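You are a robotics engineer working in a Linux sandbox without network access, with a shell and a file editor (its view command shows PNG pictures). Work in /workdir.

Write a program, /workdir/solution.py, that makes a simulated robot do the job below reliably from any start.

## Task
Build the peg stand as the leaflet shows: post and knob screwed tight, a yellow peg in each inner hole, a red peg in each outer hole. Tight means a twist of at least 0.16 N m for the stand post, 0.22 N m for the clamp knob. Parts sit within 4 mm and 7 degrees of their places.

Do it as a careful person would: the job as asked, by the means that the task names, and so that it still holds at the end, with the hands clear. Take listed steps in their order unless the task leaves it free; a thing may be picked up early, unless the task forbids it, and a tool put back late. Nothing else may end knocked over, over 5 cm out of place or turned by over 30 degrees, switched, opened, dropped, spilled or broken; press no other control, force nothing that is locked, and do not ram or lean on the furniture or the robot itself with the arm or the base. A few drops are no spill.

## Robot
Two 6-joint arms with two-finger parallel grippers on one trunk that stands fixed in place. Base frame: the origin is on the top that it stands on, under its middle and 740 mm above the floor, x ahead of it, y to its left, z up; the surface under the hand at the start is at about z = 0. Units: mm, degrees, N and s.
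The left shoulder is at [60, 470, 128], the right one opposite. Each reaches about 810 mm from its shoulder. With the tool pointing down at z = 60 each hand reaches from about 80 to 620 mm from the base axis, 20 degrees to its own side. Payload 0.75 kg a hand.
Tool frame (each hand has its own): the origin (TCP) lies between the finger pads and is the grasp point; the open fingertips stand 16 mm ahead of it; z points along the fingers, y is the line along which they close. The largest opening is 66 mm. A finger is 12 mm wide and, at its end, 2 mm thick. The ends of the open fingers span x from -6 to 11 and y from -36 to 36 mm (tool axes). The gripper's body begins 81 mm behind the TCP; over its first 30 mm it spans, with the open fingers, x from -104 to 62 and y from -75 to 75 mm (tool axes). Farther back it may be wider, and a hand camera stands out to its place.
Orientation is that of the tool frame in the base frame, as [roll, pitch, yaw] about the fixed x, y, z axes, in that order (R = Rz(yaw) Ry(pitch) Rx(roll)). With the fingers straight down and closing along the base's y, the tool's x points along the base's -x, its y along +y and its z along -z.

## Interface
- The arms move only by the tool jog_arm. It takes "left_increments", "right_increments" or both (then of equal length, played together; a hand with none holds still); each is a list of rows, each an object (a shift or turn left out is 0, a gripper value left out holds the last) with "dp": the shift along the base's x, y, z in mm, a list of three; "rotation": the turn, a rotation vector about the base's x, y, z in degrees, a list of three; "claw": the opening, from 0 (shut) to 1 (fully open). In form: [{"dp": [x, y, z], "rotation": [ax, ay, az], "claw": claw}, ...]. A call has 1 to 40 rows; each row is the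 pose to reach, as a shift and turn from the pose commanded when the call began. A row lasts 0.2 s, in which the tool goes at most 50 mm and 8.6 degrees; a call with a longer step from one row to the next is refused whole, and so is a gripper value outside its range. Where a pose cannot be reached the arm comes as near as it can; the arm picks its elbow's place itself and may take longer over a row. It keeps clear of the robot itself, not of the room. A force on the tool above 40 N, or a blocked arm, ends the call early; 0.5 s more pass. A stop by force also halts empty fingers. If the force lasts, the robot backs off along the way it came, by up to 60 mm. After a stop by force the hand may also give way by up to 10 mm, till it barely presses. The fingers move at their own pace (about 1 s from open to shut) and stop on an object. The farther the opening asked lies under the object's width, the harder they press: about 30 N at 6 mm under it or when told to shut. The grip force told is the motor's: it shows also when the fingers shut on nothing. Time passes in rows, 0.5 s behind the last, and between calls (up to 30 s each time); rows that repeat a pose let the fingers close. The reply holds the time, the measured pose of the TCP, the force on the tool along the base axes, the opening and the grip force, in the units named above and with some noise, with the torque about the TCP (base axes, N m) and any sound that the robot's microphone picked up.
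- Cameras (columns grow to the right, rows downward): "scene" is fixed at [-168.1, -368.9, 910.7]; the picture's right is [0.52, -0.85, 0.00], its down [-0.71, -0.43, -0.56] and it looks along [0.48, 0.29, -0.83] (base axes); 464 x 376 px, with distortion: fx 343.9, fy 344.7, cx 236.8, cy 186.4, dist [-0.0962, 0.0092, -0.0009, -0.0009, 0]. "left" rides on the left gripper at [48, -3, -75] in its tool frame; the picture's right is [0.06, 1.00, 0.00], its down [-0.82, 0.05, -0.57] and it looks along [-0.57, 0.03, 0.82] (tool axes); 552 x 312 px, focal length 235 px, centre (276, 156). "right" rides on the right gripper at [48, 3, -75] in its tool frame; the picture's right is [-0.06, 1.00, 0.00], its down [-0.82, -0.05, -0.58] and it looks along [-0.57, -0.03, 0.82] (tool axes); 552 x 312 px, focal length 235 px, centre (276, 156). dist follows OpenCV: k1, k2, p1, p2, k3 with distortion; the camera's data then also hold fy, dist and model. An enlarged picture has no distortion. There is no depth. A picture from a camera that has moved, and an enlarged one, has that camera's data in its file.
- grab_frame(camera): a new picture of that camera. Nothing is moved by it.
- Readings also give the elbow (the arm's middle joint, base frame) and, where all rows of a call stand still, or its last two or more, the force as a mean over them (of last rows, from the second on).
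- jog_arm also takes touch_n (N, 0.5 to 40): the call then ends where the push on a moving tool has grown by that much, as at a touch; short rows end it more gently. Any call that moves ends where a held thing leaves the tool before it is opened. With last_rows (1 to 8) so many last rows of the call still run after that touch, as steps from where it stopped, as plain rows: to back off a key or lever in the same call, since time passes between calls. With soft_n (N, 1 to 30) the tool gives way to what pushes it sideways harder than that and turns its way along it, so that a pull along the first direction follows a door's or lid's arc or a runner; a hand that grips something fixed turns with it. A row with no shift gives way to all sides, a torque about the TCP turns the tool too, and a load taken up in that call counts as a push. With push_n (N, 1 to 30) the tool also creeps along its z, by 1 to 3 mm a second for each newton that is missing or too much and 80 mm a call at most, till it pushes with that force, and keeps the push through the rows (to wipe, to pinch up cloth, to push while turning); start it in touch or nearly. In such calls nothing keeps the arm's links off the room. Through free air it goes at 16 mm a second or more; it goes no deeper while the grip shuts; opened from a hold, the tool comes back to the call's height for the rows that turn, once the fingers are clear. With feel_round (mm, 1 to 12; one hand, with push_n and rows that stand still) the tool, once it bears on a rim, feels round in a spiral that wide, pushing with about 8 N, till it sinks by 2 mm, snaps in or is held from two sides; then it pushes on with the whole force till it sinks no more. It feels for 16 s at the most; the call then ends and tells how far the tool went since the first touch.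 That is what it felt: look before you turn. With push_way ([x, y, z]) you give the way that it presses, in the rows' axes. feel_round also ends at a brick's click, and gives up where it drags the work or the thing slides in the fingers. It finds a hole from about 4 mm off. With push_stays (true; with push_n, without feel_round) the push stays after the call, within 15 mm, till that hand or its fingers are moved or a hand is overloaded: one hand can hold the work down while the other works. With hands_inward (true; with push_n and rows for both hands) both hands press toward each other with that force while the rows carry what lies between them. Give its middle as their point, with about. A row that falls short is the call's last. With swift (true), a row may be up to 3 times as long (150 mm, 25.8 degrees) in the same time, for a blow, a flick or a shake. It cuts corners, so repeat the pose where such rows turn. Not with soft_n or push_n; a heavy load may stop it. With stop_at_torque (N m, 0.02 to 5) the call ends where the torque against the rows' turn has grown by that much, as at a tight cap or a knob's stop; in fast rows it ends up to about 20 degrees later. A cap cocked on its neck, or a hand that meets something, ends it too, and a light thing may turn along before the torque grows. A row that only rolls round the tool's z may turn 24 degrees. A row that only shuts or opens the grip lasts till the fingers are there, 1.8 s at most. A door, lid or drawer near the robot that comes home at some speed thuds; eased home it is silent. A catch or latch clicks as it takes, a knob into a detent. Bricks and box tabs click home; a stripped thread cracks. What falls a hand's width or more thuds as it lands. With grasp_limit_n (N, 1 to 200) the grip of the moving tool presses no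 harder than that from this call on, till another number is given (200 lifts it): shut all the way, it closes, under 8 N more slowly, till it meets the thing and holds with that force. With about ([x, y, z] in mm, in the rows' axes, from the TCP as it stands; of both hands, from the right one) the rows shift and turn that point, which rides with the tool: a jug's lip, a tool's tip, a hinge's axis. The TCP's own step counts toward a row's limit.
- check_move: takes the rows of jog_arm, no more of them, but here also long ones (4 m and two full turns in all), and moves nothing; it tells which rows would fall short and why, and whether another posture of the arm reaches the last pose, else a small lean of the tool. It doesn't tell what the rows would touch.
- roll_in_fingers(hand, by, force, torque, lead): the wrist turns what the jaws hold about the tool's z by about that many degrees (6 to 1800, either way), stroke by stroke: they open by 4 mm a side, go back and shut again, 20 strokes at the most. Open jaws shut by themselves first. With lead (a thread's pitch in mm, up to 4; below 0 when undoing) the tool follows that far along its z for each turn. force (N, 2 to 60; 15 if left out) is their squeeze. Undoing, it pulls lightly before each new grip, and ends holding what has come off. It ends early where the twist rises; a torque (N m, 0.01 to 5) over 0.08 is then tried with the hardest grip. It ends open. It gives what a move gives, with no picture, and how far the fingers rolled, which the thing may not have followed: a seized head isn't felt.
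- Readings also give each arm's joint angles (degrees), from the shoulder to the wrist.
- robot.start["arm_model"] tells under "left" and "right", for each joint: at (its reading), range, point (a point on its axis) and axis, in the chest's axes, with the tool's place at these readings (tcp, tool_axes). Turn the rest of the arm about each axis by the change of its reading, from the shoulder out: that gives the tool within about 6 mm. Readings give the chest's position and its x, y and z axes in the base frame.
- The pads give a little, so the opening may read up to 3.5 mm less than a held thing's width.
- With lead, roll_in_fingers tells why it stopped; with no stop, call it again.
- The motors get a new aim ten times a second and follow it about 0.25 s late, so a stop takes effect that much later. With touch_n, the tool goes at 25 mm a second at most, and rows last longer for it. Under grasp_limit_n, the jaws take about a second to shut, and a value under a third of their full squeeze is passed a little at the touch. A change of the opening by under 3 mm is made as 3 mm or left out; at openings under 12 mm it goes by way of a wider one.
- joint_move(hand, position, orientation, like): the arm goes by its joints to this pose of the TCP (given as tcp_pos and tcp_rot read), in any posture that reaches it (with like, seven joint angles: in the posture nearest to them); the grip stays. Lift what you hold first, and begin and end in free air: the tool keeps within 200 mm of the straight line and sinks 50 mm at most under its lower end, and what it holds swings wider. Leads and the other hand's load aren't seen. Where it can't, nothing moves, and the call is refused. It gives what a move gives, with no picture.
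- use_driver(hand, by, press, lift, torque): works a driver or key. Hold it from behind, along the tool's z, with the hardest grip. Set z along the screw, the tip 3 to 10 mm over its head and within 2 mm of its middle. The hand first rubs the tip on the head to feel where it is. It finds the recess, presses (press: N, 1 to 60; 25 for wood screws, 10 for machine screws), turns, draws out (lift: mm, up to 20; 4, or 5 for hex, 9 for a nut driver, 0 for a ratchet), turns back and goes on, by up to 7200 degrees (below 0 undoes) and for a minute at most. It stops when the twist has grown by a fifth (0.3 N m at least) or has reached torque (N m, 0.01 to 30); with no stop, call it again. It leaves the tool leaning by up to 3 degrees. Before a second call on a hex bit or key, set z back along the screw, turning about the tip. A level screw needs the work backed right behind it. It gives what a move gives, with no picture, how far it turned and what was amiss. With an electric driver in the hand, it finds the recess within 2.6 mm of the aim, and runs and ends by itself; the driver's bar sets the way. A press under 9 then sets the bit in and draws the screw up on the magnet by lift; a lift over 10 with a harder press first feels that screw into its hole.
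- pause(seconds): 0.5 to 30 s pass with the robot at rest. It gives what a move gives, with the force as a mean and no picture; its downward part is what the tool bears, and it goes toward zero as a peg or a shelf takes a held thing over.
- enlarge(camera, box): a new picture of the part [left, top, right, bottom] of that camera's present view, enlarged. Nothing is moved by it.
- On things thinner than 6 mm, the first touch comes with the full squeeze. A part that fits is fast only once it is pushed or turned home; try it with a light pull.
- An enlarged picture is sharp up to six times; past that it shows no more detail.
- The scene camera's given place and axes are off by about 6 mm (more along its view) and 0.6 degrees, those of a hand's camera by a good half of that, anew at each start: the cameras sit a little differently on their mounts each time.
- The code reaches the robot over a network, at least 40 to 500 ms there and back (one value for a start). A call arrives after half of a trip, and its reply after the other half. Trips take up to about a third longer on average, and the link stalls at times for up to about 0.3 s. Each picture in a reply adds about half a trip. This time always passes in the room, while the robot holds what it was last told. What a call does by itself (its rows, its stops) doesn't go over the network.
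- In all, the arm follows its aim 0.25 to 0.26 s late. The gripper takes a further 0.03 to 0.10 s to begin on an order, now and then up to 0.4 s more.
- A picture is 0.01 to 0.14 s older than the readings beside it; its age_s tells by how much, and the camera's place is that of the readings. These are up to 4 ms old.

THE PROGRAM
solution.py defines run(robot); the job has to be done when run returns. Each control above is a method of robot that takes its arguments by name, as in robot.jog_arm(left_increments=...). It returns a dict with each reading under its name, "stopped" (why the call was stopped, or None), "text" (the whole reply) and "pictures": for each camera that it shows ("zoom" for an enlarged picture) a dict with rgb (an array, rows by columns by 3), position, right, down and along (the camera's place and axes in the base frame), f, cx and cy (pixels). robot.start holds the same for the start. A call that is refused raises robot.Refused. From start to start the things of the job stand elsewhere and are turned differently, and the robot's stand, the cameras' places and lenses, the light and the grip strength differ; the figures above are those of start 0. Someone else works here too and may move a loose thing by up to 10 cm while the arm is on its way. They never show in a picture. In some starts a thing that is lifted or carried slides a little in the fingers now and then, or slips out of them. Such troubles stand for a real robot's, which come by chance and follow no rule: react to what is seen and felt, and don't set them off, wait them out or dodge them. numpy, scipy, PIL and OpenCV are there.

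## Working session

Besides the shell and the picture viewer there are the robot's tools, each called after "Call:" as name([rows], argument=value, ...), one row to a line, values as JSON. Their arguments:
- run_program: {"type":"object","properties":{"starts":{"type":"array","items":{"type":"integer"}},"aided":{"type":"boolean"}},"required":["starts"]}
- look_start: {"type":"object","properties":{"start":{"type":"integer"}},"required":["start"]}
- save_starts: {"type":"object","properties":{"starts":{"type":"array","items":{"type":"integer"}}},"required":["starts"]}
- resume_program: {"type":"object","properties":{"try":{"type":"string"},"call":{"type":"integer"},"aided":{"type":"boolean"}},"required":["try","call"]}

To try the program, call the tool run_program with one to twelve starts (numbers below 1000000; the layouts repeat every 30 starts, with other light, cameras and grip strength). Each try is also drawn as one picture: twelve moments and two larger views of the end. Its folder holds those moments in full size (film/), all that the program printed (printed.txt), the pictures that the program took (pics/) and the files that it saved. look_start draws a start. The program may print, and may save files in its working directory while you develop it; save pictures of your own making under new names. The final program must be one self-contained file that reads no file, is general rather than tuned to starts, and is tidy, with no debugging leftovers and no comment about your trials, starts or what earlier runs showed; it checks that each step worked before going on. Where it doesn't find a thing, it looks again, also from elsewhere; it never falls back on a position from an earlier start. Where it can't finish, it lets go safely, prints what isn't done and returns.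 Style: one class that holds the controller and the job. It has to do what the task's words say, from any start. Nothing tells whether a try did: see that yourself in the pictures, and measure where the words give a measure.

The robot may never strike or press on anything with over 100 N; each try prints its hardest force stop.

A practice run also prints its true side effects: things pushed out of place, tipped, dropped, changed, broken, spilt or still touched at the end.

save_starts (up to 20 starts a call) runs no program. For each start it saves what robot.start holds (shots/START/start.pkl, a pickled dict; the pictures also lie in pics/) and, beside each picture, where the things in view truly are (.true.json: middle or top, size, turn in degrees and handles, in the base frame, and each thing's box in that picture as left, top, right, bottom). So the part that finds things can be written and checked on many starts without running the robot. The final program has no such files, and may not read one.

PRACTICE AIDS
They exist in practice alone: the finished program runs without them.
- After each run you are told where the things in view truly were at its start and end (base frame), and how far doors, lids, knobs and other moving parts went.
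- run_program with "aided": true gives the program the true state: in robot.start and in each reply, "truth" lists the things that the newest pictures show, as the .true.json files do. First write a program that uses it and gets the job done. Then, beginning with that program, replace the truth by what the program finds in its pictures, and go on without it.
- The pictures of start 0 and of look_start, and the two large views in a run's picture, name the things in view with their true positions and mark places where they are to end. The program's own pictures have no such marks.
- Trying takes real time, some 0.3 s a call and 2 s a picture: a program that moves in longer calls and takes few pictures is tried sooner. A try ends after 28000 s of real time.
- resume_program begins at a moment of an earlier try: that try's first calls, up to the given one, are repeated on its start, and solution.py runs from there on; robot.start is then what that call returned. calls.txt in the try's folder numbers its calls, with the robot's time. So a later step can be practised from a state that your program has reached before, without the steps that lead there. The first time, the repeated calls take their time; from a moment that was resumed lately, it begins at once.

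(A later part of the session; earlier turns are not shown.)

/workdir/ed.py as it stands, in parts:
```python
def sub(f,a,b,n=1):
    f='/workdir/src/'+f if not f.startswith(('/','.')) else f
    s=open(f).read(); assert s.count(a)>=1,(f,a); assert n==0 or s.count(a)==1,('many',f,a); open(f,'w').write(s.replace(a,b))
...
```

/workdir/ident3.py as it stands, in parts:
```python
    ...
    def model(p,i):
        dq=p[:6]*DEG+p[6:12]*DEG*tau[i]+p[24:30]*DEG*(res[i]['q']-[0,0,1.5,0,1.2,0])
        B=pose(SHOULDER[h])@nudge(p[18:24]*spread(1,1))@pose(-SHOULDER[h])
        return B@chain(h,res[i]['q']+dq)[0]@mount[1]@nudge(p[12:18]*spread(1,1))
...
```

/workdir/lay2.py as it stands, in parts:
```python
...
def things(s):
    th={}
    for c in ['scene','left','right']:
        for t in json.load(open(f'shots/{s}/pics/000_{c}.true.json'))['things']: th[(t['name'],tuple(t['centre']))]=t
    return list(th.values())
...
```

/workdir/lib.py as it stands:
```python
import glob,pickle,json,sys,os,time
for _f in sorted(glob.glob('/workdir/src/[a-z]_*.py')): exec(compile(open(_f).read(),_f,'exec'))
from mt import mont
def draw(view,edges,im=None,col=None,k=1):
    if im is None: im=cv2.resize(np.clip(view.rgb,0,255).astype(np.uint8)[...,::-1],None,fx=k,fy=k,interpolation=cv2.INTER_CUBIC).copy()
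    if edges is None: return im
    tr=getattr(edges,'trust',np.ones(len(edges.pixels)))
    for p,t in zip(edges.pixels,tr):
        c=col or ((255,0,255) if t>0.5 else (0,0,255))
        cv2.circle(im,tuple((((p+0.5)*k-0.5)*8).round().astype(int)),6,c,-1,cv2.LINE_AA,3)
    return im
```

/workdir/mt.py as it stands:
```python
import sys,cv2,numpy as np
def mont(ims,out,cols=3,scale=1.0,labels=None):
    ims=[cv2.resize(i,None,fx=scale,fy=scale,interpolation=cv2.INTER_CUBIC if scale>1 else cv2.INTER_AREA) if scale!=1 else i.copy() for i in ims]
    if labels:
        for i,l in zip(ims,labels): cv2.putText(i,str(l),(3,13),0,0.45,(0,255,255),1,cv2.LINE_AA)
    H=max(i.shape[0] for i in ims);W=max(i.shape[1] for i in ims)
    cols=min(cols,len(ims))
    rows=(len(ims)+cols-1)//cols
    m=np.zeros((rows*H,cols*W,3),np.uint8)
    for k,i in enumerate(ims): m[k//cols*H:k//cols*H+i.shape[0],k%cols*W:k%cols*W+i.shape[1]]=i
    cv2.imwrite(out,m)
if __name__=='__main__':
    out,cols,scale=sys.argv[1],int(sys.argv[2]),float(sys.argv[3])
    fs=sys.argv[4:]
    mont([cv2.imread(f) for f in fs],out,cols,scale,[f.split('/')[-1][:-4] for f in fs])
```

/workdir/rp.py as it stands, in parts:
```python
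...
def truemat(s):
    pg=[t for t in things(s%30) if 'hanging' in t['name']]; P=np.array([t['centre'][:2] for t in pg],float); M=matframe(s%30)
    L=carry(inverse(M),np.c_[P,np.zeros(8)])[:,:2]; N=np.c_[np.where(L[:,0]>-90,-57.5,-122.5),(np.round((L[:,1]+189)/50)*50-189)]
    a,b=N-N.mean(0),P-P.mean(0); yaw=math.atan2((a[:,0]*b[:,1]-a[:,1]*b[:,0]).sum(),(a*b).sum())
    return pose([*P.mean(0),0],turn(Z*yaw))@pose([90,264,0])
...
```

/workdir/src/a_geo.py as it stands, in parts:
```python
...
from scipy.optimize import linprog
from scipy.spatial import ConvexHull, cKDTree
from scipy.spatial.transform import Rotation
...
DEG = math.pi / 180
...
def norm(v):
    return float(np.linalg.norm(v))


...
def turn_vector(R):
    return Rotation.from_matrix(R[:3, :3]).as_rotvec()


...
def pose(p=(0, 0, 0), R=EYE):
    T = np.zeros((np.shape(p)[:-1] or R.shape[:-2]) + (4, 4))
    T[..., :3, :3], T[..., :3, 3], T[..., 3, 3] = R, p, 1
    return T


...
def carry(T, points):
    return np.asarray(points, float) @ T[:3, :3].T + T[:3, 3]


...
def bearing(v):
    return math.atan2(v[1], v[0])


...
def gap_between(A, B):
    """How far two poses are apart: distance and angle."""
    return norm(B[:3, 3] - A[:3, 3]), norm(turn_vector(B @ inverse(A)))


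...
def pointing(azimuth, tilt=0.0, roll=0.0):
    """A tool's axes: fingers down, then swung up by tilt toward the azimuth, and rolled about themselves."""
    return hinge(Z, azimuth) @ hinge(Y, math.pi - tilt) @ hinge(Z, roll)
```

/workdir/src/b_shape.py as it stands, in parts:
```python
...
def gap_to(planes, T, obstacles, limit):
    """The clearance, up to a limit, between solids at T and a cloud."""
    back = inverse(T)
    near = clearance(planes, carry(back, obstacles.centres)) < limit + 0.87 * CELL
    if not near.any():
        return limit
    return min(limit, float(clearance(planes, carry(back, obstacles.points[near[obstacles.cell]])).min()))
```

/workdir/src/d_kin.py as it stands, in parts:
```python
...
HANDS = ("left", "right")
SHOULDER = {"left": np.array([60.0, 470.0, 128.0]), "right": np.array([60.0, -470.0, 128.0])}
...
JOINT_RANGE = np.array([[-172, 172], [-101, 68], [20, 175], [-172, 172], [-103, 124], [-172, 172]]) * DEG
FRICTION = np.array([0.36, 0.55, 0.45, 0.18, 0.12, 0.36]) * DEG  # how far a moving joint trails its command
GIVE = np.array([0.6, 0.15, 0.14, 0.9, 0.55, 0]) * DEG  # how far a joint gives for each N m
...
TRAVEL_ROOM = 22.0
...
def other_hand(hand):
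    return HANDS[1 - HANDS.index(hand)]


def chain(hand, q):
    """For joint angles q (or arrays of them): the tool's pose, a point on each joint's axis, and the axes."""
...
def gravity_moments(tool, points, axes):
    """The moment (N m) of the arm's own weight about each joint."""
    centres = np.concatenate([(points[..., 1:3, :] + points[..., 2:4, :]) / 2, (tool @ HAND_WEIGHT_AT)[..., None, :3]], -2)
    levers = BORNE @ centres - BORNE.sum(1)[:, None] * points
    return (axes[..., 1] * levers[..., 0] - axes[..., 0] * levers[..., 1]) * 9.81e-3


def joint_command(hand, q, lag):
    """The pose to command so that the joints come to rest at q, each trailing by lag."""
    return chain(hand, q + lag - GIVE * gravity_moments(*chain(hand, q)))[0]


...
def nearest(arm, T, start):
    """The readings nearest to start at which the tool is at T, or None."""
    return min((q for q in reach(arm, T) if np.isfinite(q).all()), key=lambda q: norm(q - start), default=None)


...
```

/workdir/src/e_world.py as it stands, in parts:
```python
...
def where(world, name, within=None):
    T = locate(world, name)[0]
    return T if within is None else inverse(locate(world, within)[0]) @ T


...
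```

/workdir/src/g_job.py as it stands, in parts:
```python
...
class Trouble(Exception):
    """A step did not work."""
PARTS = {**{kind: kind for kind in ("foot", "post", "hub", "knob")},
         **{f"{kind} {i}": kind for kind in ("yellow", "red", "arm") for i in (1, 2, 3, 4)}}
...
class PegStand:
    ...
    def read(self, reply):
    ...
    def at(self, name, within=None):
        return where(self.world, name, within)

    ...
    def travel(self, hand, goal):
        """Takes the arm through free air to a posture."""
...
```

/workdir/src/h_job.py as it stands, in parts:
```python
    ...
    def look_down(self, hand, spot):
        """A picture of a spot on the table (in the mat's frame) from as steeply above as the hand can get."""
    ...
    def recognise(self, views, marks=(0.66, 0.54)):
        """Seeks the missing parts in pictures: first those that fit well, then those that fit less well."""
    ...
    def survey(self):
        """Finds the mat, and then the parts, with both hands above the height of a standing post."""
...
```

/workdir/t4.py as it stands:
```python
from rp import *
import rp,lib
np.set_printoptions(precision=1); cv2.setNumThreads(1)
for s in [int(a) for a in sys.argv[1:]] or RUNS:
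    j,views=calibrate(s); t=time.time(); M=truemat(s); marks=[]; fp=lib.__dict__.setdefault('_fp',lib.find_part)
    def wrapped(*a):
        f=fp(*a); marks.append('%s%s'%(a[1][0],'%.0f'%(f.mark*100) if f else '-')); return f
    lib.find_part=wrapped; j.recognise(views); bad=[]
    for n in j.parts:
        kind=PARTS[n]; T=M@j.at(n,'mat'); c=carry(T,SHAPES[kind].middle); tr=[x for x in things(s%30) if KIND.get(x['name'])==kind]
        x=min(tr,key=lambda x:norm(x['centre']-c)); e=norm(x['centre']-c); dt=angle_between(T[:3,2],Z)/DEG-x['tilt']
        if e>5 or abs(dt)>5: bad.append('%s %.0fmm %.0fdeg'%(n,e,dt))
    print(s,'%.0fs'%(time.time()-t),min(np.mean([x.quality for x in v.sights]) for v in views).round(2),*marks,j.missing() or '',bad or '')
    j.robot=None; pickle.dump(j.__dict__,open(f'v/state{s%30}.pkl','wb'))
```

```bash
cd /workdir; cat src/g_job.py src/h_job.py
```

```text
# ---------------------------------------------------------------- the controller and the job

class Trouble(Exception):
    """A step did not work."""


PARTS = {**{kind: kind for kind in ("foot", "post", "hub", "knob")},
         **{f"{kind} {i}": kind for kind in ("yellow", "red", "arm") for i in (1, 2, 3, 4)}}
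SPOTS = {"left": [(-110, 290), (80, 280), (90, 60), (-110, 80)], "right": [(-70, -260), (110, -210), (110, -40), (-110, -60)]}
CANOPY = 255.0


class PegStand:
    def __init__(self, robot):
        self.robot = robot
        self.world = Record(nodes={}, cov=np.zeros((0, 0)))
        self.parts, self.arms = {}, {}
        self.surroundings, self.mat, self.floor = None, None, MAT_TOP
        self.random = np.random.default_rng(0)
        for hand in HANDS:
            self.arms[hand] = self.world.nodes[hand] = Record(
                hand=hand, at=reserve(self.world, ARM_ERRORS), errors=np.zeros(len(ARM_ERRORS)), model=None,
                q=np.zeros(6), lag=np.zeros(6), touching=False, held=None, oriented=False)
            put(self.world, hand + " fingers", hand, np.eye(4), spread((1.0, 0.2, 0.5), 0.05))
        self.read(robot.start)
        self.lenses = {camera: make_view(picture) for camera, picture in robot.start["pictures"].items()}
        put(self.world, "scene camera", None, self.lenses["scene"].told, spread((6, 6, 14), 0.6))
        for hand, arm in self.arms.items():
            arm.mount = inverse(arm.told) @ self.lenses[hand].told
            put(self.world, hand + " camera", hand, arm.mount, spread((2.5, 2.5, 5.0), 0.35))

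    # ------------------------------------------------------------ readings and motion

    def read(self, reply):
        for hand, arm in self.arms.items():
            arm.told = pose(reply[hand + "_tcp_pos"],
                            Rotation.from_euler("xyz", reply[hand + "_tcp_rot"], degrees=True).as_matrix())
            q = sharpen(hand, np.delete(reply[hand + "_joint angles"], 2) * DEG * MIRROR[hand], arm.told)
            moved, arm.q = q - arm.q, q
            arm.lag = arm.lag - moved
            if not arm.touching:
                arm.lag = np.where(np.abs(moved) > 0.3 * DEG, np.sign(moved) * FRICTION, arm.lag.clip(-FRICTION, FRICTION))
            arm.effects, arm.residue = joint_effects(hand, q), inverse(chain(hand, q)[0]) @ arm.told
            arm.opening = reply[hand + "_gripper_width"]
            arm.force, arm.torque = np.array(reply[hand + "_force"]), np.array(reply[hand + "_wrist_torque"])
            arm.model = gripper(round(arm.opening * 2) / 2)
            fade(self.world, arm, np.maximum(np.abs(moved) - 0.05 * DEG, 0) @ [1, 1, 1, 1, 1, 0.02])
        return reply

    def at(self, name, within=None):
        return where(self.world, name, within)

    def lead(self, hand, path, push=None, **options):
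        """Leads the joints through postures, one in each row, with their friction and sag allowed for.

        With push, a force, the tool is expected to touch something and ends pressing on it with that force."""
        arm = self.arms[hand]
        path, start, rows = [arm.q, *path], joint_command(hand, arm.q, arm.lag), []
        pressing = np.zeros(6) if push is None else strain(hand, path[-1], push)
        stored = arm.lag - arm.lag.clip(-FRICTION, FRICTION)
        for i in range(1, len(path)):
            ahead = path[min(i + 2, len(path) - 1)] - path[max(0, min(i - 1, len(path) - 5))]
            share = min(1.0, i / min(4, len(path) - 1))
            lag = FRICTION * np.clip(ahead / (0.06 * DEG), -1, 1) + stored + share * (pressing - stored)
            T = joint_command(hand, path[i], lag)
            rows.append({"dp": (T[:3, 3] - start[:3, 3]).tolist(),
                         "rotation": (turn_vector(T @ inverse(start)) / DEG).tolist()})
        arm.lag, arm.touching = lag + path[-1] - arm.q, push is not None
        reply = self.read(self.robot.jog_arm(**{hand + "_increments": rows}, **options))
        if reply["stopped"]:
            arm.lag, arm.touching = GIVE * gravity_moments(*chain(hand, arm.q)), True
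        return reply

    def press(self, hand, force):
        """Presses on what the tool touches with this force."""
        return self.lead(hand, [self.arms[hand].q] * 5, push=np.asarray(force, float))

    def roll(self, hand, angle, step=8 * DEG, **options):
        """Turns the last joint alone."""
        count = 1 + int(abs(angle) / step)
        return self.lead(hand, list(self.arms[hand].q + np.outer(np.arange(1, count + 1) / count, np.eye(6)[5] * angle)), **options)

    def follow(self, hand, poses, **options):
        """Leads the tool through true poses, one in each row."""
        path = [self.arms[hand].q]
        for T in poses:
            q, miss = edge_toward(self.arms[hand], T, path[-1])
            if miss > 6:
                raise Trouble(f"the {hand} hand cannot follow its path")
            path.append(q)
        return self.lead(hand, path[1:], **options)

    def glide(self, hand, goal, pace=20.0, **options):
        """Moves the tool along a straight line, by at most pace (mm) in a row."""
        start = self.at(hand)
        distance, angle = gap_between(start, goal)
        count = min(40, 1 + int(max(distance / pace, angle / (5 * DEG))))
        return self.follow(hand, [between(start, goal, (i + 1) / count) for i in range(count)], **options)

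    def settle(self, hand, goal, within=1.0, tries=4):
        """Corrects the tool's pose until it is within a distance of the goal."""
        for _ in range(tries):
            distance, angle = gap_between(self.at(hand), goal)
            if distance < within and angle < 0.5 * within * DEG:
                break
            self.glide(hand, goal)

    def set_jaws(self, hand, opening, force=200):
        rows = [{"claw": float(np.clip(opening / 66, 0, 1))}]
        return self.read(self.robot.jog_arm(**{hand + "_increments": rows}, grasp_limit_n=force))

    def swing(self, hand, goal):
        """Moves the joints straight to a posture."""
        start = self.arms[hand].q
        if min(start[4] * np.sign(goal[4]), abs(goal[4])) > 10 * DEG:
            tools = [chain(hand, q)[0] for q in np.linspace(start, goal, 11)]
            steps = np.array([gap_between(a, b) for a, b in zip(tools, tools[1:])]) / [36, 6 * DEG]
            count = 3 + int(10 * steps.max())
            shares = np.cumsum(np.minimum(np.minimum(np.arange(count) + 1, count - np.arange(count)), 3))
            path = start + np.outer(shares / shares[-1], goal - start)
            for rows in np.array_split(path, 1 + count // 26):
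                if self.lead(hand, list(rows))["stopped"]:
                    break
            return
        count = 1 + int(np.abs(goal - start) @ LEVERS / 300)
        for q in np.linspace(start, goal, count + 1)[1:]:
            T = joint_command(hand, q, FRICTION * np.sign(goal - start))
            reply = self.robot.joint_move(
                hand=hand, position=T[:3, 3].tolist(), like=np.insert(q * MIRROR[hand] / DEG, 2, 0).tolist(),
                orientation=Rotation.from_matrix(T[:3, :3]).as_euler("xyz", degrees=True).tolist())
            if self.read(reply)["stopped"]:
                break

    # ------------------------------------------------------------ keeping clear

    def map_room(self):
        self.mat = self.at("mat")
        fixed = [skin(model.solids, 6) for model in (*RAILS, *RACKS, CHOCK)] + [skin(LEAFLET.solids + CLOTH.solids, 20)]
        self.surroundings = np.vstack([skin(TRUNK.solids, 20), carry(self.mat, np.vstack(fixed))])

    def obstacles(self, hand, ignore=()):
        """Points on all that this hand and its load must not touch."""
        other = self.arms[other_hand(hand)]
        points = [self.surroundings, carry(link_poses(other.hand, other.q)[1], FOREARM_BODY.skin),
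                  carry(self.at(other.hand), gripper_skin(2 * round(other.opening / 2)))]
        points += [carry(self.at(name), part.model.skin) for name, part in self.parts.items()
                   if name not in ignore and name != self.arms[hand].held]
        return cloud(np.vstack(points))

    def load(self, hand):
        """The held part's model and its pose in the tool's frame, or None."""
        held = self.arms[hand].held
        return held and (self.parts[held].model, self.at(held, hand))

    def room(self, hand, q, obstacles, opening=None, load=None):
        """The least clearance, up to what travel needs, of a hand, its forearm and its load in a posture."""
        arm = self.arms[hand]
        T = true_tool(arm, arm.errors, q)[0]
        forearm = link_poses(hand, q)[1]
        bodies = [(gripper(2 * round((arm.opening if opening is None else opening) / 2)).body, T), (FOREARM_BODY, forearm)]
        if load:
            bodies.append((load[0], T @ load[1]))
        ends = np.abs(carry(inverse(self.mat), [forearm[:3, 3], carry(T, -105 * Z), T[:3, 3]]))
        ends[0, 0] = 0
        least = min(TRAVEL_ROOM, (TABLE_SIZE - ends[:, :2] - [[ELBOW_RADIUS], [110], [40]]).min())
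        for model, T in bodies:
            least = gap_to(model.planes, T, obstacles, min(least, carry(T, model.corners)[:, 2].min() - self.floor))
        return least

    def route(self, hand, goal, wanted):
        """Postures that lead to the goal posture with the wanted clearance, or None."""
        arm, obstacles, load = self.arms[hand], self.obstacles(hand), self.load(hand)
        ends = [(q, true_tool(arm, arm.errors, q)[0], self.room(hand, q, obstacles, load=load)) for q in (arm.q, goal)]

        def clear(a, b):
            count = 2 + int(np.abs(b - a) @ LEVERS / 22)
            for share in sorted(np.arange(1, count + 1) / count, key=lambda s: (s * 3.7 + 0.3) % 1):
                q = a + share * (b - a)
                needed = min([wanted] + [min(room - 1, 0.7 * room) + 0.06 * np.abs(q - end) @ LEVERS for end, _, room in ends])
                if self.room(hand, q, obstacles, load=load) < needed:
                    return False
            return True

        def stops(q, T):
            inward = unit((SHOULDER[hand] - T[:3, 3]) * [1, 1, 0])
            shifts = [up * Z + back * inward for up, back in ((70, 0), (0, 90), (70, 90), (160, 50), (40, 190), (260, 90))]
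            raised = [np.clip(q - np.array([0, a, b, 0, 0, 0]) * DEG, *JOINT_RANGE.T) for a, b in ((8, 4), (20, 0), (25, 15))]
            return [nearest(arm, shifted(T, by), q) for by in shifts] + raised

        if clear(arm.q, goal):
            return [goal]
        trees = [[[arm.q]], [[goal]]]
        offers = [[q, side] for pair in itertools.zip_longest(*(stops(*end[:2]) for end in ends))
                  for side, q in enumerate(pair) if q is not None]
        for attempt in range(160):
            q, side = offers[attempt] if attempt < len(offers) else (np.clip(
                arm.q + self.random.random() * (goal - arm.q) + self.random.normal([0, -25, 0, 0, 0, 0], 28) * DEG,
                *JOINT_RANGE.T), attempt % 2)
            if self.room(hand, q, obstacles, load=load) < wanted:
                continue
            closest = [sorted(tree, key=lambda branch: np.abs(branch[-1] - q) @ LEVERS) for tree in trees]
            own = next((branch for branch in closest[side][:2] if clear(branch[-1], q)), None)
            if own:
                trees[side].append(own + [q])
                for branch in closest[1 - side][:3]:
                    if clear(branch[-1], q):
                        first, last = (own, branch) if side == 0 else (branch, own)
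                        return first[1:] + [q] + last[::-1]
        return None

    def travel(self, hand, goal):
        """Takes the arm through free air to a posture."""
        stops = self.route(hand, goal, TRAVEL_ROOM) or self.route(hand, goal, TRAVEL_ROOM / 2)
        if not stops:
            raise Trouble(f"no free way for the {hand} hand")
        for stop in stops:
            self.swing(hand, stop)
            if gap_between(self.arms[hand].told, chain(hand, stop)[0])[0] > 15:
                raise Trouble(f"the {hand} arm was held up on its way")

    # ------------------------------------------------------------ looking

    def picture(self, camera, points=None, margin=12.0):
        """An enlarged picture that shows these points, or else the camera's whole view."""
        lens = self.lenses[camera]
        low, high = np.zeros(2), lens.size
        if points is not None:
            seen = carry(inverse(self.at(camera + " camera")), points)
            pixels, border = project(lens, seen), margin * lens.f / np.maximum(seen[:, 2:], 40)
            low, high = (pixels - border).min(0).clip(0, lens.size), (pixels + border).max(0).clip(0, lens.size)
        size = (lens.size * np.clip(((high - low) / lens.size).max(), 1 / 5, 1)).round()
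        corner = ((low + high - size) / 2).clip(0, lens.size - size).round()
        view = make_view(self.robot.enlarge(camera=camera, box=[int(v) for v in (*corner, *(corner + size))])["pictures"]["zoom"])
        view.camera, view.hand, view.robot = camera + " camera", camera if camera in HANDS else None, [(None, TRUNK, pose())]
        for hand, arm in self.arms.items():
            if hand == camera:
                arm.residue = inverse(chain(hand, arm.q)[0]) @ view.told @ inverse(arm.mount)
                view.robot.append((hand + " fingers", arm.model.fingers, pose()))
            else:
                view.robot.append((hand + " fingers", arm.model.body, pose()))
                view.robot += [(None, *link) for link in zip((UPPER_ARM_BODY, FOREARM_BODY), link_poses(hand, arm.q))]
        return view

    def orient(self, view, reach, degrees):
        """Brings a camera and the mat roughly into line."""
        (C, G_camera), (M, G_mat) = locate(self.world, view.camera), locate(self.world, "mat")
        found = find_mat(view, C, M, reach, np.arange(-degrees, degrees + 0.1) * DEG)
        ways = sight_lines(view, view.size * [[0.3, 0.15], [0.7, 0.15], [0.5, 0.55]]) @ C[:3, :3].T
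        points = C[:3, 3] + ways * (MAT_TOP - C[2, 3]) / ways[:, 2:]
        seen, expected = carry(inverse(C), points), carry(inverse(C) @ M @ inverse(found), points)
        rows = np.vstack([pixel_rows(view, p) for p in expected]) @ adjoint(inverse(C)) @ (G_mat - G_camera)
        correct(self.world, rows, (project(view, seen) - project(view, expected)).ravel(), np.repeat(6 * view.f / seen[:, 2], 2))

    def match(self, view):
        """Updates the estimate from a picture. Gives the sighting of each part that should show in it."""
        view.screens = (view.robot + [("mat", model, pose()) for model in (*RAILS, *RACKS, LEAFLET)]
                        + [(name, part.model, pose()) for name, part in self.parts.items()])
        sights = [sighting(view, name, part.model) for name, part in self.parts.items()]
        sights += [sighting(view, "mat", model) for model in (MAT, *RAILS, *RACKS)]
        if view.hand:
            sights.append(sighting(view, view.hand + " fingers", self.arms[view.hand].model.tips))
        delta, cov, view.surprise = fit(self.world, sights)
        if view.surprise < 150:
            absorb(self.world, delta, cov)
        view.pose = self.at(view.camera, "mat")
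        view.robot = [(None, model, self.at(owner, "mat") @ place) for owner, model, place in view.robot]
        view.sights = [s for s in sights if s.edges is not None]
        return {s.name: s for s in view.sights}

    def look(self, hand, *names, margin=12.0):
        points = np.vstack([carry(self.at(n), self.parts[n].model.corners) for n in names])
        return self.match(self.picture(hand, points, margin))

    def viewpoint(self, hand, point, distances, wish):
        """A free posture from which the camera sees the point; wish gives a cost for each direction of sight."""
        arm, obstacles, load = self.arms[hand], self.obstacles(hand), self.load(hand)
        tools = np.array([pose(point - ATTITUDES @ (arm.mount[:3, 3] + d * CLEAR_SIGHT), ATTITUDES) for d in distances])
        q = reach(arm, tools)
        cost = awkwardness(q) + np.abs(np.nan_to_num(q) - arm.q) @ LEVERS / 900 + wish(ATTITUDES @ CLEAR_SIGHT)[:, None]
        cost += 0.4 * np.arange(len(distances))[:, None, None]
        for index in cheapest(cost, 400):
            if self.room(hand, q[index], obstacles, load=load) >= TRAVEL_ROOM:
                return q[index]
        raise Trouble(f"no viewpoint for the {hand} hand")

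    # ------------------------------------------------------------ finding the parts

    def look_down(self, hand, spot):
        """A picture of a spot on the table (in the mat's frame) from as steeply above as the hand can get."""
        point = carry(self.mat, [*spot, 20])
        self.travel(hand, self.viewpoint(hand, point, (400, 440), lambda way: (np.arccos(-way[:, 2]) / (14 * DEG)) ** 2))
        if not self.arms[hand].oriented:
            self.orient(self.picture(hand), 90, 9)
            self.arms[hand].oriented = True
        lens = self.lenses[hand]
        corners = sight_lines(lens, lens.size * [[0.2, 0], [0.8, 0.6]]) * 400
        view = self.picture(hand, carry(self.at(hand + " camera"), corners), 0)
        self.match(view)
        return view

    def overlook(self, *areas):
        """Pictures from the fixed camera of areas (x from, x to, y from, y to) in the mat's frame."""
        views = [self.picture("scene", carry(self.mat, block(*area, 0, 40))) for area in areas]
        for view in views:
            self.match(view)
        return views

    def missing(self):
        return [name for name in PARTS if name not in self.parts]

    def recognise(self, views, marks=(0.66, 0.54)):
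        """Seeks the missing parts in pictures: first those that fit well, then those that fit less well."""
        for view in views:
            colour_maps(view)
        for least in marks:
            absent = set()
            for name in self.missing():
                kind = PARTS[name]
                known = [(part.model, self.at(other, "mat")) for other, part in self.parts.items()]
                found = None if kind in absent else find_part(views, kind, known, least)
                if found is None:
                    absent.add(kind)
                    continue
                part = self.parts[name] = put(self.world, name, "mat", found.T, np.zeros(6), SHAPES[kind])
                self.world.cov[part.at, part.at] = 3 * found.cov
                loosen(self.world, name, spread(1.5, 0.7))

    def survey(self):
        """Finds the mat, and then the parts, with both hands above the height of a standing post."""
        view = self.picture("scene")
        mat = find_mat(view, view.told, pose([380, 0, 0]), 200, np.arange(-30, 31) * DEG)
        put(self.world, "mat", None, mat, spread((20, 20, 0.3), (0.05, 0.05, 1.5)))
        self.map_room()
        for hand, arm in self.arms.items():
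            raised = arm.q.copy()
            while chain(hand, raised)[0][2, 3] < CANOPY + 40 and raised[1] > JOINT_RANGE[1, 0]:
                raised[1] -= DEG
            self.swing(hand, raised)
        self.floor, views = CANOPY, []
        for hand in sorted(HANDS, key=lambda h: abs(self.arms[h].told[1, 3])):
            views += [self.look_down(hand, spot) for spot in SPOTS[hand]]
            self.park(hand)
        self.map_room()
        self.orient(self.picture("scene", carry(self.mat, MAT.corners), 30), 60, 2)
        self.recognise(views + self.overlook((-230, 200, -430, 10), (-230, 200, -10, 430)))
```

```bash
cd /workdir; cat devjob.py; cat solution.py; cat ed.py; cat lay2.py
```

```text
"""development wrapper: logging, truth seeding, checkpoints"""
from geom import *
np.set_printoptions(linewidth=200,suppress=True,precision=1)
KIND={'weighted foot':'foot','arm hub':'hub','clamp knob':'knob','red hanging peg':'red','yellow hanging peg':'yellow','peg arm':'arm','stand post':'post'}
LOG=open('log.txt','a')
class Tap:
    def __init__(s,robot,n=0): s.r=robot; s.n=n; s.start=robot.start; s.Refused=robot.Refused; s.t=0; s.truth=robot.start.get('truth'); s.last=None
    def __getattr__(s,name):
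        if name.startswith('__'): raise AttributeError(name)
        def f(**k):
            s.n+=1
            try: r=getattr(s.r,name)(**k)
            except s.Refused as e: note('REFUSED',name,e); raise
            s.t=r.get('time_s',s.t); s.truth=r.get('truth',s.truth); s.last=r
            if name!='enlarge':
                with open('calls.pkl','ab') as fh: pickle.dump((s.n,name,k,{a:b for a,b in r.items() if a not in('text','pictures','truth')}),fh)
            extra=[l for l in r['text'].split('\n') if not l.startswith(('stops so far','left_','right_','time_s','chest','left joints','right joints')) and name!='enlarge']
            if extra or r.get('stopped'): note('  <%s>'%name,r.get('stopped'),' | '.join(extra)[:400])
            return r
        return f
CUR=[None]
def note(*a):
    t=CUR[0]; print('[%d %.0fs]'%(t.n,t.t) if t else '',*[round(x,2) if isinstance(x,float) else x for x in a],file=LOG,flush=True)
def pr(T): return '%s %s'%(T[:3,3],Rotation.from_matrix(T[:3,:3]).as_euler('xyz',degrees=True))
class Dev(PegStand):
    def __init__(s,robot,state=None):
        tap=CUR[0]=Tap(robot)
        if state:
            s.__dict__.update(pickle.load(open(state,'rb'))); [a.__dict__.setdefault("touching",False) for a in s.arms.values()]; tap.n=s.n; s.robot=tap; s.read(robot.start)
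            for n,p in s.parts.items(): p.model=SHAPES[p.kind]
            if getattr(s,'mat',None) is None: s.set_mat(pose([246.5,-270.5,0],turn(-4*DEG*Z))@pose([90,264,0]))
        else: super().__init__(tap)
    def save(s,tag):
        s.n=s.robot.n; d={k:v for k,v in s.__dict__.items() if k not in('robot','views')}; d['views']={}
        pickle.dump(d,open(f'ck_{tag}.pkl','wb')); note('checkpoint',tag,'call',s.n)
    def match(s,hand,view,names=None):
        r=super().match(hand,view,names); im=draw(view,None)
        for x in r.values(): draw(view,x.edges,im)
        os.makedirs('o',exist_ok=True); cv2.imwrite('o/%04d.jpg'%s.robot.n,im,[1,90])
        note('  see',hand,'f%d'%view.f,'chi %.0f'%view.surprise,' '.join('%s:%.2f'%(n.replace(' ',''),x.quality) for n,x in r.items() if x.edges.share>0.2))
        return r
    def seed(s,pick={}):
        count={}
        for t in s.robot.start['truth']:
            k,Ws=guesses(t)
            if k is None: continue
            count[k]=count.get(k,0)+1; n=k+(str(count[k]) if k in('arm','red','yellow') else '')
            p=s.parts[n]=put(s.world,n,None,Ws[pick.get(n,0)],np.zeros(6),SHAPES[k]); p.kind=k
            flat=t['tilt']==0
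            loosen(s.world,n,spread((.5,.5,.15),(.15,.15,1 if k in('arm','hub') else 0)) if flat else spread(3,3))
    def true(s,kind):
        return [(t['centre'],t['yaw'],t['tilt']) for t in s.robot.truth or [] if KIND.get(t['name'])==kind]
    def est(s,n):
        T=s.at(n); return '%s mid %s z %s yaw %.1f'%(n,carry(T,s.parts[n].model.middle),T[:3,2]/DEG,bearing(T[:3,0])/DEG)
    def go(s,h,T,within=1.0):
        s.travel(h,reach(s.arms[h],T)[0]); s.settle(h,T,within)
    def err(s,h,T):
        A=s.at(h); return '%s %s'%(A[:3,3]-T[:3,3],turn_vector(A@inverse(T))/DEG)
    def xpick(s,h,n,G,op,back=45,lift=40,force=200):
        """G: grasp in the part's frame"""
        T=s.at(n)@G; s.set_jaws(h,op); s.travel(h,reach(s.arms[h],T@pose(-back*Z))[0]); s.look(h,n)
        T=s.at(n)@G; s.glide(h,T@pose(-12*Z)); s.settle(h,T@pose(-12*Z)); s.look(h,n)
        T=s.at(n)@G; s.glide(h,T,pace=4); s.settle(h,T); note('at grasp',s.err(h,T))
        r=s.set_jaws(h,0,force); note('shut',s.arms[h].opening,r[h+'_gripper_force'],s.err(h,T))
        hand_over(s.world,n,h); s.arms[h].held=n; loosen(s.world,n,spread(1.5,2))
        r=s.glide(h,shifted(s.at(h),lift*Z),pace=8); note('lifted',s.arms[h].opening,s.arms[h].force,r['stopped'])
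        s.look(h,n); note('in hand',pr(inverse(G)@s.at(h,n)),s.est(n),s.true(s.parts[n].kind)[:1])
    def xrelease(s,h,op,parent=None,up=40):
        n=s.arms[h].held; hand_over(s.world,n,parent); s.arms[h].held=None; s.set_jaws(h,op); loosen(s.world,n,spread(1.5,1))
        if up: s.glide(h,s.at(h)@pose(-up*Z),pace=10)
    def side(s,h,p,dist=170,az=0,tilt=75):
        T=s.vantage(h,p,dist,bearing(p-SHOULDER[h])+az*DEG,tilt*DEG); s.travel(h,reach(s.arms[h],T)[0])
    def spot(s,h,p,r=25):
        return s.match(h,s.picture(h,np.array([p]),r))
    def F(s,h): return 'F %s M %s'%(s.arms[h].force,(s.arms[h].torque*100))
    def xstroke(s,h,F,z,a0,a1,tilt=0,step=7.5,sink=0,**k):
        n=max(1,int(abs(a1-a0)/step+.99))
        return s.follow(h,[pose(carry(F,(z-sink*min(1,(i+1)/3))*Z),shortest_turn(Z,F[:3,2])@pointing((a0+(a1-a0)*(i+1)/n)*DEG,tilt*DEG)) for i in range(n)],**k)
    def azi(s,h): return bearing(np.cross(s.at(h)[:3,1],Z))/DEG
    def tipgrasp(s,tip,az,tilt,roll=0):
        R=pointing(az*DEG,tilt*DEG,roll*DEG); return pose(np.array(tip,float)-R@[2,0,16],R)
    def best(s,h,Ts,op=None):
        out=[]
        for i,T in enumerate(Ts):
            q=reach(s.arms[h],T,margin=4*DEG)
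            if q and reach(s.arms[h],shifted(T,45*Z),margin=2*DEG): out.append((abs(q[0][3])+.3*abs(q[0][5]),i,q[0]/DEG))
        note('best',*sorted(out,key=lambda o:o[0])[:3]); return min(out,key=lambda o:o[0])[1]
    def aim(s,h,n,goal):
        return goal@inverse(s.at(n,h))
    def lead(s,h,path,push=None,**k):
        a=s.arms[h]; before=(a.q.copy(),a.lag.copy(),a.touching,getattr(a,'friction',FRICTION).copy()); r=super().lead(h,path,push,**k)
        with open('leads.pkl','ab') as fh: pickle.dump((s.robot.n,h,before,np.array(path),push,a.q.copy(),bool(r['stopped']),a.held),fh)
        return r
import sys; sys.path.insert(0,'/workdir')
from devjob import *
def run(robot):
    j=Dev(robot); ev=[]; rd=j.read
    def read(r): ev.append(('read',{a:b for a,b in r.items() if a not in('text','pictures','truth')})); return rd(r)
    j.read=read
    def pic(cam,box,tag):
        p=j.robot.enlarge(camera=cam,box=[int(v) for v in box])['pictures']['zoom']; ev.append((tag,cam,p)); return make_view(p)
    S=robot.start['pictures']['scene']; lens=make_view(S); H,W=S['rgb'].shape[:2]
    v=pic('scene',[0,0,W,H],'scene'); M=find_mat(v,v.told,pose([380,0,0]),200,np.arange(-30,31)*DEG); j.set_mat(M); note('mat',pr(M),v.f,v.size)
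    for h,a in j.arms.items():
        q=a.q.copy()
        while chain(h,q)[0][2,3]<290: q[1]-=DEG
        if (q!=a.q).any(): j.swing(h,q)
    j.floor=250.
    try:
      for h in (('left','right') if j.at('left')[1,3]<300 else ('right','left')):
        sg=1 if h=='left' else -1
        for k,p in enumerate(((-50,250*sg),(80,240*sg),(70,50*sg),(-90,40*sg))):
            P=carry(M,[*p,20]); q=j.viewpoint(h,P,(400,440),lambda w:(np.arccos(-w[:,2])/(14*DEG))**2)
            j.travel(h,q); note(h,p,q/DEG,j.arms[h].told[:3,3])
            if k==0: pic(h,[0,0,552,312],'wide')
            pic(h,[110,0,441,187],'zoom')
        j.travel(h,nearest(j.arms[h],pose([270,sg*500,300],pointing(0)),j.arms[h].q))
    except Trouble as e: note('TROUBLE',e); print('TROUBLE',e)
    for y in (-210,210):
        px=project(v,carry(inverse(v.told)@M,block(-230,200,y-220,y+220,0,30)))
        lo,hi=px.min(0),px.max(0); size=(v.size*min(1,((hi-lo)/v.size).max())).round(); c=((lo+hi-size)/2).clip(0,v.size-size).round()
        pic('scene',[*c,*(c+size)],'szoom')
    pickle.dump((robot.start,ev),open('survey.pkl','wb'))
def sub(f,a,b,n=1):
    f='/workdir/src/'+f if not f.startswith(('/','.')) else f
    s=open(f).read(); assert s.count(a)>=1,(f,a); assert n==0 or s.count(a)==1,('many',f,a); open(f,'w').write(s.replace(a,b))
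def cut(f,a,b,new):
    """replace from the start of a up to (not including) b; b None = to the end"""
    f='/workdir/src/'+f if not f.startswith(('/','.')) else f
    s=open(f).read(); i=s.index(a); j=len(s) if b is None else s.index(b,i+1); open(f,'w').write(s[:i]+new+s[j:])
from lib import *
np.set_printoptions(linewidth=190,suppress=True,precision=0)
def things(s):
    th={}
    for c in ['scene','left','right']:
        for t in json.load(open(f'shots/{s}/pics/000_{c}.true.json'))['things']: th[(t['name'],tuple(t['centre']))]=t
    return list(th.values())
if __name__=='__main__':
  for s in range(30):
    th=things(s); pg=[t for t in th if 'hanging' in t['name']]
    P=np.array([t['centre'] for t in pg]); yaw=pg[0]['yaw']; M=pose([*P.mean(0)[:2],0],turn(Z*(yaw+90)*DEG))
    f=lambda n:[carry(inverse(M),t['centre'])[:2] for t in th if n in t['name']]
    B=[(t['centre'],t.get('size')) for t in th if 'board' in t['name']]
    print(s,len(pg),P.mean(0)[:2],yaw,'foot',*f('foot'),'knob',*f('knob'),'hub',*f('hub'),'post',*f('post'),'arms',*f('peg arm'),B or '',{t['name'] for t in th}-{'weighted foot','arm hub','peg arm','yellow hanging peg','red hanging peg','stand post','clamp knob'} or '')
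def matframe(s):
    pg=[t for t in things(s) if 'hanging' in t['name']]
    return pose([*np.mean([t['centre'] for t in pg],0)[:2],0],turn(Z*(pg[0]['yaw']+90)*DEG))@pose([90,264,0])
```

```bash
cd /workdir; cat > lib.py <<'EOF'
import glob,pickle,json,sys,os,time
_src=''.join(open(_f).read() for _f in sorted(glob.glob('/workdir/src/[a-z]_*.py')))
try:
    if open('/workdir/whole.py').read()!=_src: raise OSError
except OSError: open('/workdir/whole.py','w').write(_src)
exec(compile(_src,'/workdir/whole.py','exec'))
from mt import mont
def draw(view,edges,im=None,col=None,k=1):
    if im is None: im=cv2.resize(np.clip(view.rgb,0,255).astype(np.uint8)[...,::-1],None,fx=k,fy=k,interpolation=cv2.INTER_CUBIC).copy()
    if edges is None: return im
    tr=getattr(edges,'trust',np.ones(len(edges.pixels)))
    for p,t in zip(edges.pixels,tr):
        c=col or ((255,0,255) if t>0.5 else (0,0,255))
        cv2.circle(im,tuple((((p+0.5)*k-0.5)*8).round().astype(int)),6,c,-1,cv2.LINE_AA,3)
    return im
EOF
export OMP_NUM_THREADS=1; (python t4.py 30 34 35 37 38 42 43 > v/a.txt 2>&1 & python t4.py 44 45 46 47 49 53 56 > v/b.txt 2>&1; wait); cat v/a.txt v/b.txt | cut -c1-220
```

```text
30 16s 0.72 f79 p84 h80 k84 y75 y77 y78 y74 r79 r79 r76 r76 a84 a85 a84 a84  ['post 5mm -2deg']
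34 15s 0.73 f77 p84 h83 k82 y78 y76 y78 y77 r79 r78 r79 r78 a79 a86 a82 a77  
35 12s 0.77 f81 p81 h84 k83 y77 y77 y79 y71 r78 r77 r75 r74 a78 a82 a84 a82  
37 13s 0.68 f77 p81 h83 k80 y80 y79 y79 y73 r78 r80 r74 r73 a81 a83 a84 a83  ['arm 4 2mm 6deg']
38 16s 0.6 f73 p82 h83 k82 y71 y71 y70 y71 r73 r71 r72 r74 a83 a79 a83 a83  
42 16s 0.75 f80 p78 h84 k79 y70 y74 y74 y72 r74 r73 r75 r74 a85 a77 a76 a66  ['arm 4 2mm -30deg']
43 17s 0.72 f77 p79 h79 k82 y72 y73 y72 y75 r75 r73 r75 r76 a84 a77 a84 a79  ['post 6mm 0deg']
44 16s 0.72 f79 p79 h83 k82 y75 y74 y76 y74 r74 r75 r76 r75 a85 a83 a85 a81  
45 14s 0.74 f73 p80 h79 k78 y73 y75 y75 y73 r74 r74 r77 r76 a83 a78 a84 a82  ['arm 1 3mm -6deg']
46 20s 0.73 f79 p77 h83 k84 y75 y73 y74 y74 r77 r78 r77 r75 a77 a81 a85 a- a- ['arm 4'] ['arm 3 5mm -0deg']
47 15s 0.69 f79 p82 h80 k84 y76 y73 y75 y79 r76 r76 r74 r77 a84 a79 a85 a84  
49 17s 0.68 f76 p82 h82 k84 y77 y75 y79 y76 r77 r78 r79 r78 a85 a84 a81 a79  
53 17s 0.71 f73 p82 h84 k83 y73 y77 y77 y76 r78 r77 r76 r75 a75 a85 a84 a78  ['arm 4 2mm 9deg']
56 17s 0.61 f79 p81 h83 k81 y73 y75 y75 y72 r76 r77 r76 r77 a83 a85 a81 a79  
```

```bash
cd /workdir; cat > t6.py <<'EOF'
from rp import *
for s in range(30):
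    M=truemat(s); th=things(s); f=[t for t in th if 'foot' in t['name']][0]; c=np.array(f['centre'],float); m=carry(inverse(M),c)
    D=lambda p,h:norm((p-SHOULDER[h])[:2])
    best=lambda h,y:D(carry(M,[-105,y,0]),h)
    arms=[carry(inverse(M),t['centre'])[:2].round() for t in th if t['name']=='peg arm']
    print(s,'foot',m[:2],'z%.0f t%.0f'%(c[2],f['tilt']),'DL %.0f DR %.0f'%(D(c,'left'),D(c,'right')),'| L110: %.0f/%.0f R-82: %.0f'%(best('left',110),best('right',110),best('right',-82)),[a.astype(int).tolist() for a in arms if a[1]<200])
EOF
python t6.py
```

```text
0 foot [-151.  -29.] z28 t0 DL 524 DR 457 | L110: 423/603 R-82: 419 [[-169, 168]]
1 foot [-159.  -27.] z28 t0 DL 507 DR 473 | L110: 421/617 R-82: 430 []
2 foot [-155.  -24.] z28 t0 DL 533 DR 471 | L110: 430/614 R-82: 443 []
3 foot [-127.  -30.] z28 t0 DL 494 DR 485 | L110: 394/626 R-82: 434 []
4 foot [-108.   27.] z28 t0 DL 498 DR 516 | L110: 431/599 R-82: 411 []
5 foot [-39. -10.] z28 t0 DL 496 DR 538 | L110: 359/637 R-82: 450 [[-95, 142]]
6 foot [-134.   -1.] z28 t0 DL 416 DR 595 | L110: 330/708 R-82: 535 [[-159, 178]]
7 foot [-102.   13.] z28 t0 DL 460 DR 571 | L110: 375/661 R-82: 483 []
8 foot [-175.  -28.] z28 t5 DL 474 DR 493 | L110: 370/644 R-82: 464 []
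9 foot [-66. -56.] z28 t0 DL 581 DR 482 | L110: 423/626 R-82: 443 [[-58, 192]]
10 foot [-138.   14.] z28 t0 DL 462 DR 530 | L110: 394/632 R-82: 448 []
11 foot [-183.   29.] z27 t5 DL 459 DR 509 | L110: 418/605 R-82: 423 [[-30, 180]]
12 foot [-41. -19.] z28 t0 DL 561 DR 508 | L110: 417/607 R-82: 425 [[-172, 160]]
13 foot [-63. -33.] z28 t0 DL 556 DR 487 | L110: 408/601 R-82: 424 [[-66, 126]]
14 foot [-80. -62.] z28 t0 DL 580 DR 479 | L110: 427/634 R-82: 451 [[-86, 67]]
15 foot [-75. -37.] z28 t0 DL 549 DR 515 | L110: 407/640 R-82: 462 [[-86, 154]]
16 foot [-146.  -22.] z28 t0 DL 467 DR 537 | L110: 375/674 R-82: 494 [[-162, 153]]
17 foot [-122.  -20.] z28 t0 DL 454 DR 549 | L110: 347/679 R-82: 497 [[-138, 163]]
18 foot [-128.   11.] z28 t0 DL 498 DR 504 | L110: 429/606 R-82: 419 []
19 foot [-126.    1.] z28 t0 DL 460 DR 530 | L110: 379/641 R-82: 453 [[-115, 151]]
20 foot [-60. -29.] z28 t0 DL 519 DR 515 | L110: 375/633 R-82: 450 [[-148, 172]]
21 foot [-132.   32.] z28 t0 DL 460 DR 556 | L110: 399/638 R-82: 470 []
22 foot [-179.  -25.] z28 t5 DL 522 DR 469 | L110: 421/622 R-82: 454 [[-61, 126]]
23 foot [-161.   41.] z28 t0 DL 430 DR 563 | L110: 390/647 R-82: 474 [[-25, 104], [-154, 198]]
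24 foot [-142.    6.] z28 t0 DL 472 DR 525 | L110: 402/635 R-82: 451 []
25 foot [-35. -44.] z28 t0 DL 527 DR 537 | L110: 364/671 R-82: 482 []
26 foot [-162.   67.] z28 t0 DL 428 DR 553 | L110: 413/609 R-82: 429 [[-33, 85]]
27 foot [-109.   46.] z28 t0 DL 486 DR 539 | L110: 435/602 R-82: 418 []
28 foot [-127.   64.] z28 t0 DL 438 DR 561 | L110: 406/611 R-82: 434 []
29 foot [-174.  -20.] z28 t6 DL 552 DR 447 | L110: 446/594 R-82: 437 [[-87, 144]]
```

View /workdir/start0/pics/000_scene.png

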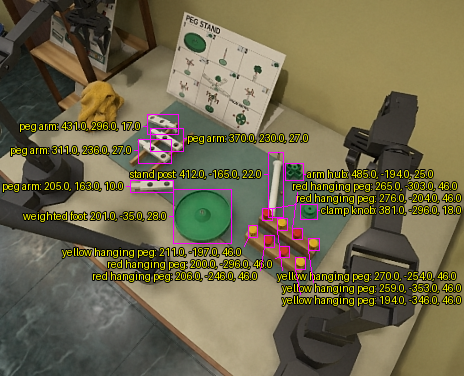

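```bash
cd /workdir; python - <<'EOF'
from ed import *
sub('a_geo.py','import ConvexHull, cKDTree','import ConvexHull')
sub('d_kin.py','''def joint_command(hand, q, lag):''','''def friction(hand, q):
    """How far each joint trails its command when it moves: more for the two that bear the arm's weight."""
    load = np.abs(gravity_moments(*chain(hand, q))[1:3]) / [5.0, 3.2]
    return FRICTION * np.r_[1, 0.45 + 0.55 * load, 1, 1, 1]


def joint_command(hand, q, lag):''')
sub('d_kin.py','''0.12, 0.36]) * DEG  # how far a moving joint trails its command''','''0.12, 0.36]) * DEG''')
sub('g_job.py','''            arm.lag = arm.lag - moved
            if not arm.touching:
                arm.lag = np.where(np.abs(moved) > 0.3 * DEG, np.sign(moved) * FRICTION, arm.lag.clip(-FRICTION, FRICTION))
''','''            arm.lag, arm.drag = arm.lag - moved, friction(hand, q)
            if not arm.touching:
                arm.lag = np.where(np.abs(moved) > 0.3 * DEG, np.sign(moved) * arm.drag, arm.lag.clip(-arm.drag, arm.drag))
''')
sub('g_job.py','arm.lag - arm.lag.clip(-FRICTION, FRICTION)','arm.lag - arm.lag.clip(-arm.drag, arm.drag)')
sub('g_job.py','lag = FRICTION * np.clip(ahead','lag = friction(hand, path[i]) * np.clip(ahead')
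sub('g_job.py','joint_command(hand, q, FRICTION * np.sign(goal - start))','joint_command(hand, q, friction(hand, q) * np.sign(goal - start))')
sub('g_job.py','''    # ------------------------------------------------------------ looking
''','''    def park(self, hand):
        """Takes the hand to its own side, out of the other's way."""
        arm, obstacles = self.arms[hand], self.obstacles(hand)
        for x, aside, z in ((220, 30, 300), (190, -30, 340), (170, 30, 390)):
            T = pose(SHOULDER[hand] * [1, 1, 0] + [x, aside * np.sign(SHOULDER[hand][1]), z], pointing(0))
            if gap_between(self.at(hand), T)[0] < 30:
                return
            goal = nearest(arm, T, np.zeros(6))
            if goal is not None and self.room(hand, goal, obstacles, load=self.load(hand)) >= TRAVEL_ROOM:
                return self.travel(hand, goal)

    # ------------------------------------------------------------ looking
''')
sub('g_job.py','CANOPY = 255.0','''SEARCH = [(x, y) for x in (-290, -130, 60) for y in (-520, -330, -160, 0, 160, 330, 520) if x > -200 or 100 < abs(y) < 300]
CANOPY = 255.0''')
sub('h_job.py','''(-230, 200, -10, 430)))
''','''(-230, 200, -10, 430)))
        for name in PARTS:
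            if name not in self.parts:
                self.seek(name, (-150, 170) if PARTS[name] == "arm" else (0, -150), views)
        self.floor = 0.0

    def seek(self, name, near, views=()):
        """Looks for a part from more and more places, the nearest to a spot (in the mat's frame) first."""
        views = list(views)
        for spot in [near, *sorted(SEARCH, key=lambda spot: norm(np.subtract(spot, near)))]:
            hand = min(HANDS, key=lambda h: norm(carry(self.mat, [*spot, 0]) - SHOULDER[h]))
            self.park(other_hand(hand))
            try:
                views.append(self.look_down(hand, spot))
            except Trouble:
                continue
            self.recognise(views[-6:])
            if name in self.parts:
                return
        raise Trouble(f"cannot find the {name}")
''')
sub('g_job.py','''        for model, T in bodies:
            least = gap_to(model.planes, T, obstacles, min(least, carry(T, model.corners)[:, 2].min() - self.floor))
        return least
''','''        for model, T in bodies:
            least = self.gap(model, T, obstacles, least)
        return least
''')
sub('g_job.py','''    def room(self, hand, q, obstacles''','''    def gap(self, model, T, obstacles, limit):
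        """The clearance, up to a limit, of a body from the table, the mat and the obstacles."""
        corners = carry(inverse(self.mat) @ T, model.corners)
        under = np.maximum(self.floor, MAT_TOP * (np.abs(corners[:, :2]) < MAT_SIZE + 25).all(1))
        return gap_to(model.planes, T, obstacles, min(limit, (corners[:, 2] - under).min()))

    def room(self, hand, q, obstacles''')
sub('g_job.py','self.floor = None, None, MAT_TOP','self.floor = None, None, 0.0')
EOF
cat > devjob.py <<'EOF'
"""development wrapper: logging and checkpoints"""
from lib import *
import traceback
np.set_printoptions(linewidth=200,suppress=True,precision=1)
KIND={'weighted foot':'foot','arm hub':'hub','clamp knob':'knob','red hanging peg':'red','yellow hanging peg':'yellow','peg arm':'arm','stand post':'post'}
class Tap:
    def __init__(s,robot,n=0): s.r=robot; s.n=n; s.start=robot.start; s.Refused=robot.Refused; s.t=0; s.truth=robot.start.get('truth'); s.last=None
    def __getattr__(s,name):
        if name.startswith('__'): raise AttributeError(name)
        def f(**k):
            s.n+=1
            try: r=getattr(s.r,name)(**k)
            except s.Refused as e: note('REFUSED',name,e); raise
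            s.t=r.get('time_s',s.t); s.truth=r.get('truth',s.truth); s.last=r
            if name!='enlarge':
                with open('calls.pkl','ab') as fh: pickle.dump((s.n,name,k,{a:b for a,b in r.items() if a not in('text','pictures','truth')}),fh)
            extra=[l for l in r['text'].split('\n') if not l.startswith(('stops so far','left_','right_','time_s','chest','left joints','right joints')) and name!='enlarge']
            if extra or r.get('stopped'): note('  <%s>'%name,r.get('stopped'),' | '.join(extra)[:300])
            return r
        return f
CUR=[None]; LOG=[]
def note(*a):
    if not LOG: LOG.append(open('log.txt','a'))
    t=CUR[0]; print('[%d %.0fs]'%(t.n,t.t) if t else '',*[round(x,2) if isinstance(x,float) else x for x in a],file=LOG[0],flush=True)
import lib; lib.note=note
def pr(T): return '%s %s'%(T[:3,3],Rotation.from_matrix(T[:3,:3]).as_euler('xyz',degrees=True))
def restore(s,f):
    PegStand.__init__ and s.__dict__.update(pickle.load(open(f,'rb')))
    for n,p in s.world.nodes.items():
        if n in PARTS: p.model=SHAPES[PARTS[n]]
class Dev(PegStand):
    def __init__(s,robot,state=None):
        tap=CUR[0]=Tap(robot)
        if state:
            super().__init__(Record(start={**robot.start,'pictures':{}}),) if 0 else None
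            restore(s,state); tap.n=s.n; s.robot=tap; getattr(lib,'upgrade',lambda s:0)(s); s.read(robot.start)
        else: super().__init__(tap)
    def save(s,tag):
        s.n=s.robot.n; d={k:v for k,v in s.__dict__.items() if k!='robot' and not callable(v)}
        pickle.dump(d,open(f'ck_{tag}.pkl','wb')); note('checkpoint',tag,'call',s.n)
    def match(s,view,*a,**k):
        r=super().match(view,*a,**k); im=draw(view,None)
        os.makedirs('o',exist_ok=True)
        for x in view.sights: draw(view,x.edges,im)
        cv2.imwrite('o/%04d.jpg'%s.robot.n,im,[1,85])
        note('  see',view.camera[0],'f%d'%view.f,'chi %.0f'%view.surprise,' '.join('%s:%.0f'%(x.name.replace(' fingers','F').replace(' ','').replace('yellow','y').replace('red','r'),100*x.quality) for x in view.sights if x.edges.share>0.2 and x.name!='mat'))
        return r
    def true(s,kind):
        return [(t['centre'],t['yaw'],t['tilt']) for t in s.robot.truth or [] if KIND.get(t['name'])==kind]
    def est(s,n):
        T=s.at(n); return '%s mid %s z %s yaw %.1f'%(n,carry(T,s.parts[n].model.middle),T[:3,2]/DEG,bearing(T[:3,0])/DEG)
    def err(s,h,T):
        A=s.at(h); return '%s %s'%(A[:3,3]-T[:3,3],turn_vector(A@inverse(T))/DEG)
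    def F(s,h): return 'F %s M %s'%(s.arms[h].force,(s.arms[h].torque*100))
    def lead(s,h,path,push=None,**k):
        a=s.arms[h]; before=(a.q.copy(),a.lag.copy(),a.touching,a.drag.copy()); r=super().lead(h,path,push,**k)
        with open('leads.pkl','ab') as fh: pickle.dump((s.robot.n,h,before,np.array(path),push,a.q.copy(),bool(r['stopped']),a.held),fh)
        return r
EOF
sed -i '/super().__init__(Record/d; s/PegStand.__init__ and //' devjob.py
cat > solution.py <<'EOF'
import sys; sys.path.insert(0,'/workdir')
from devjob import *
def run(robot):
    j=Dev(robot)
    try: j.survey()
    except Trouble as e: note('TROUBLE',e); print('TROUBLE',e)
    j.save('survey')
EOF
python -c "import devjob"
```

```text
(no output)
```

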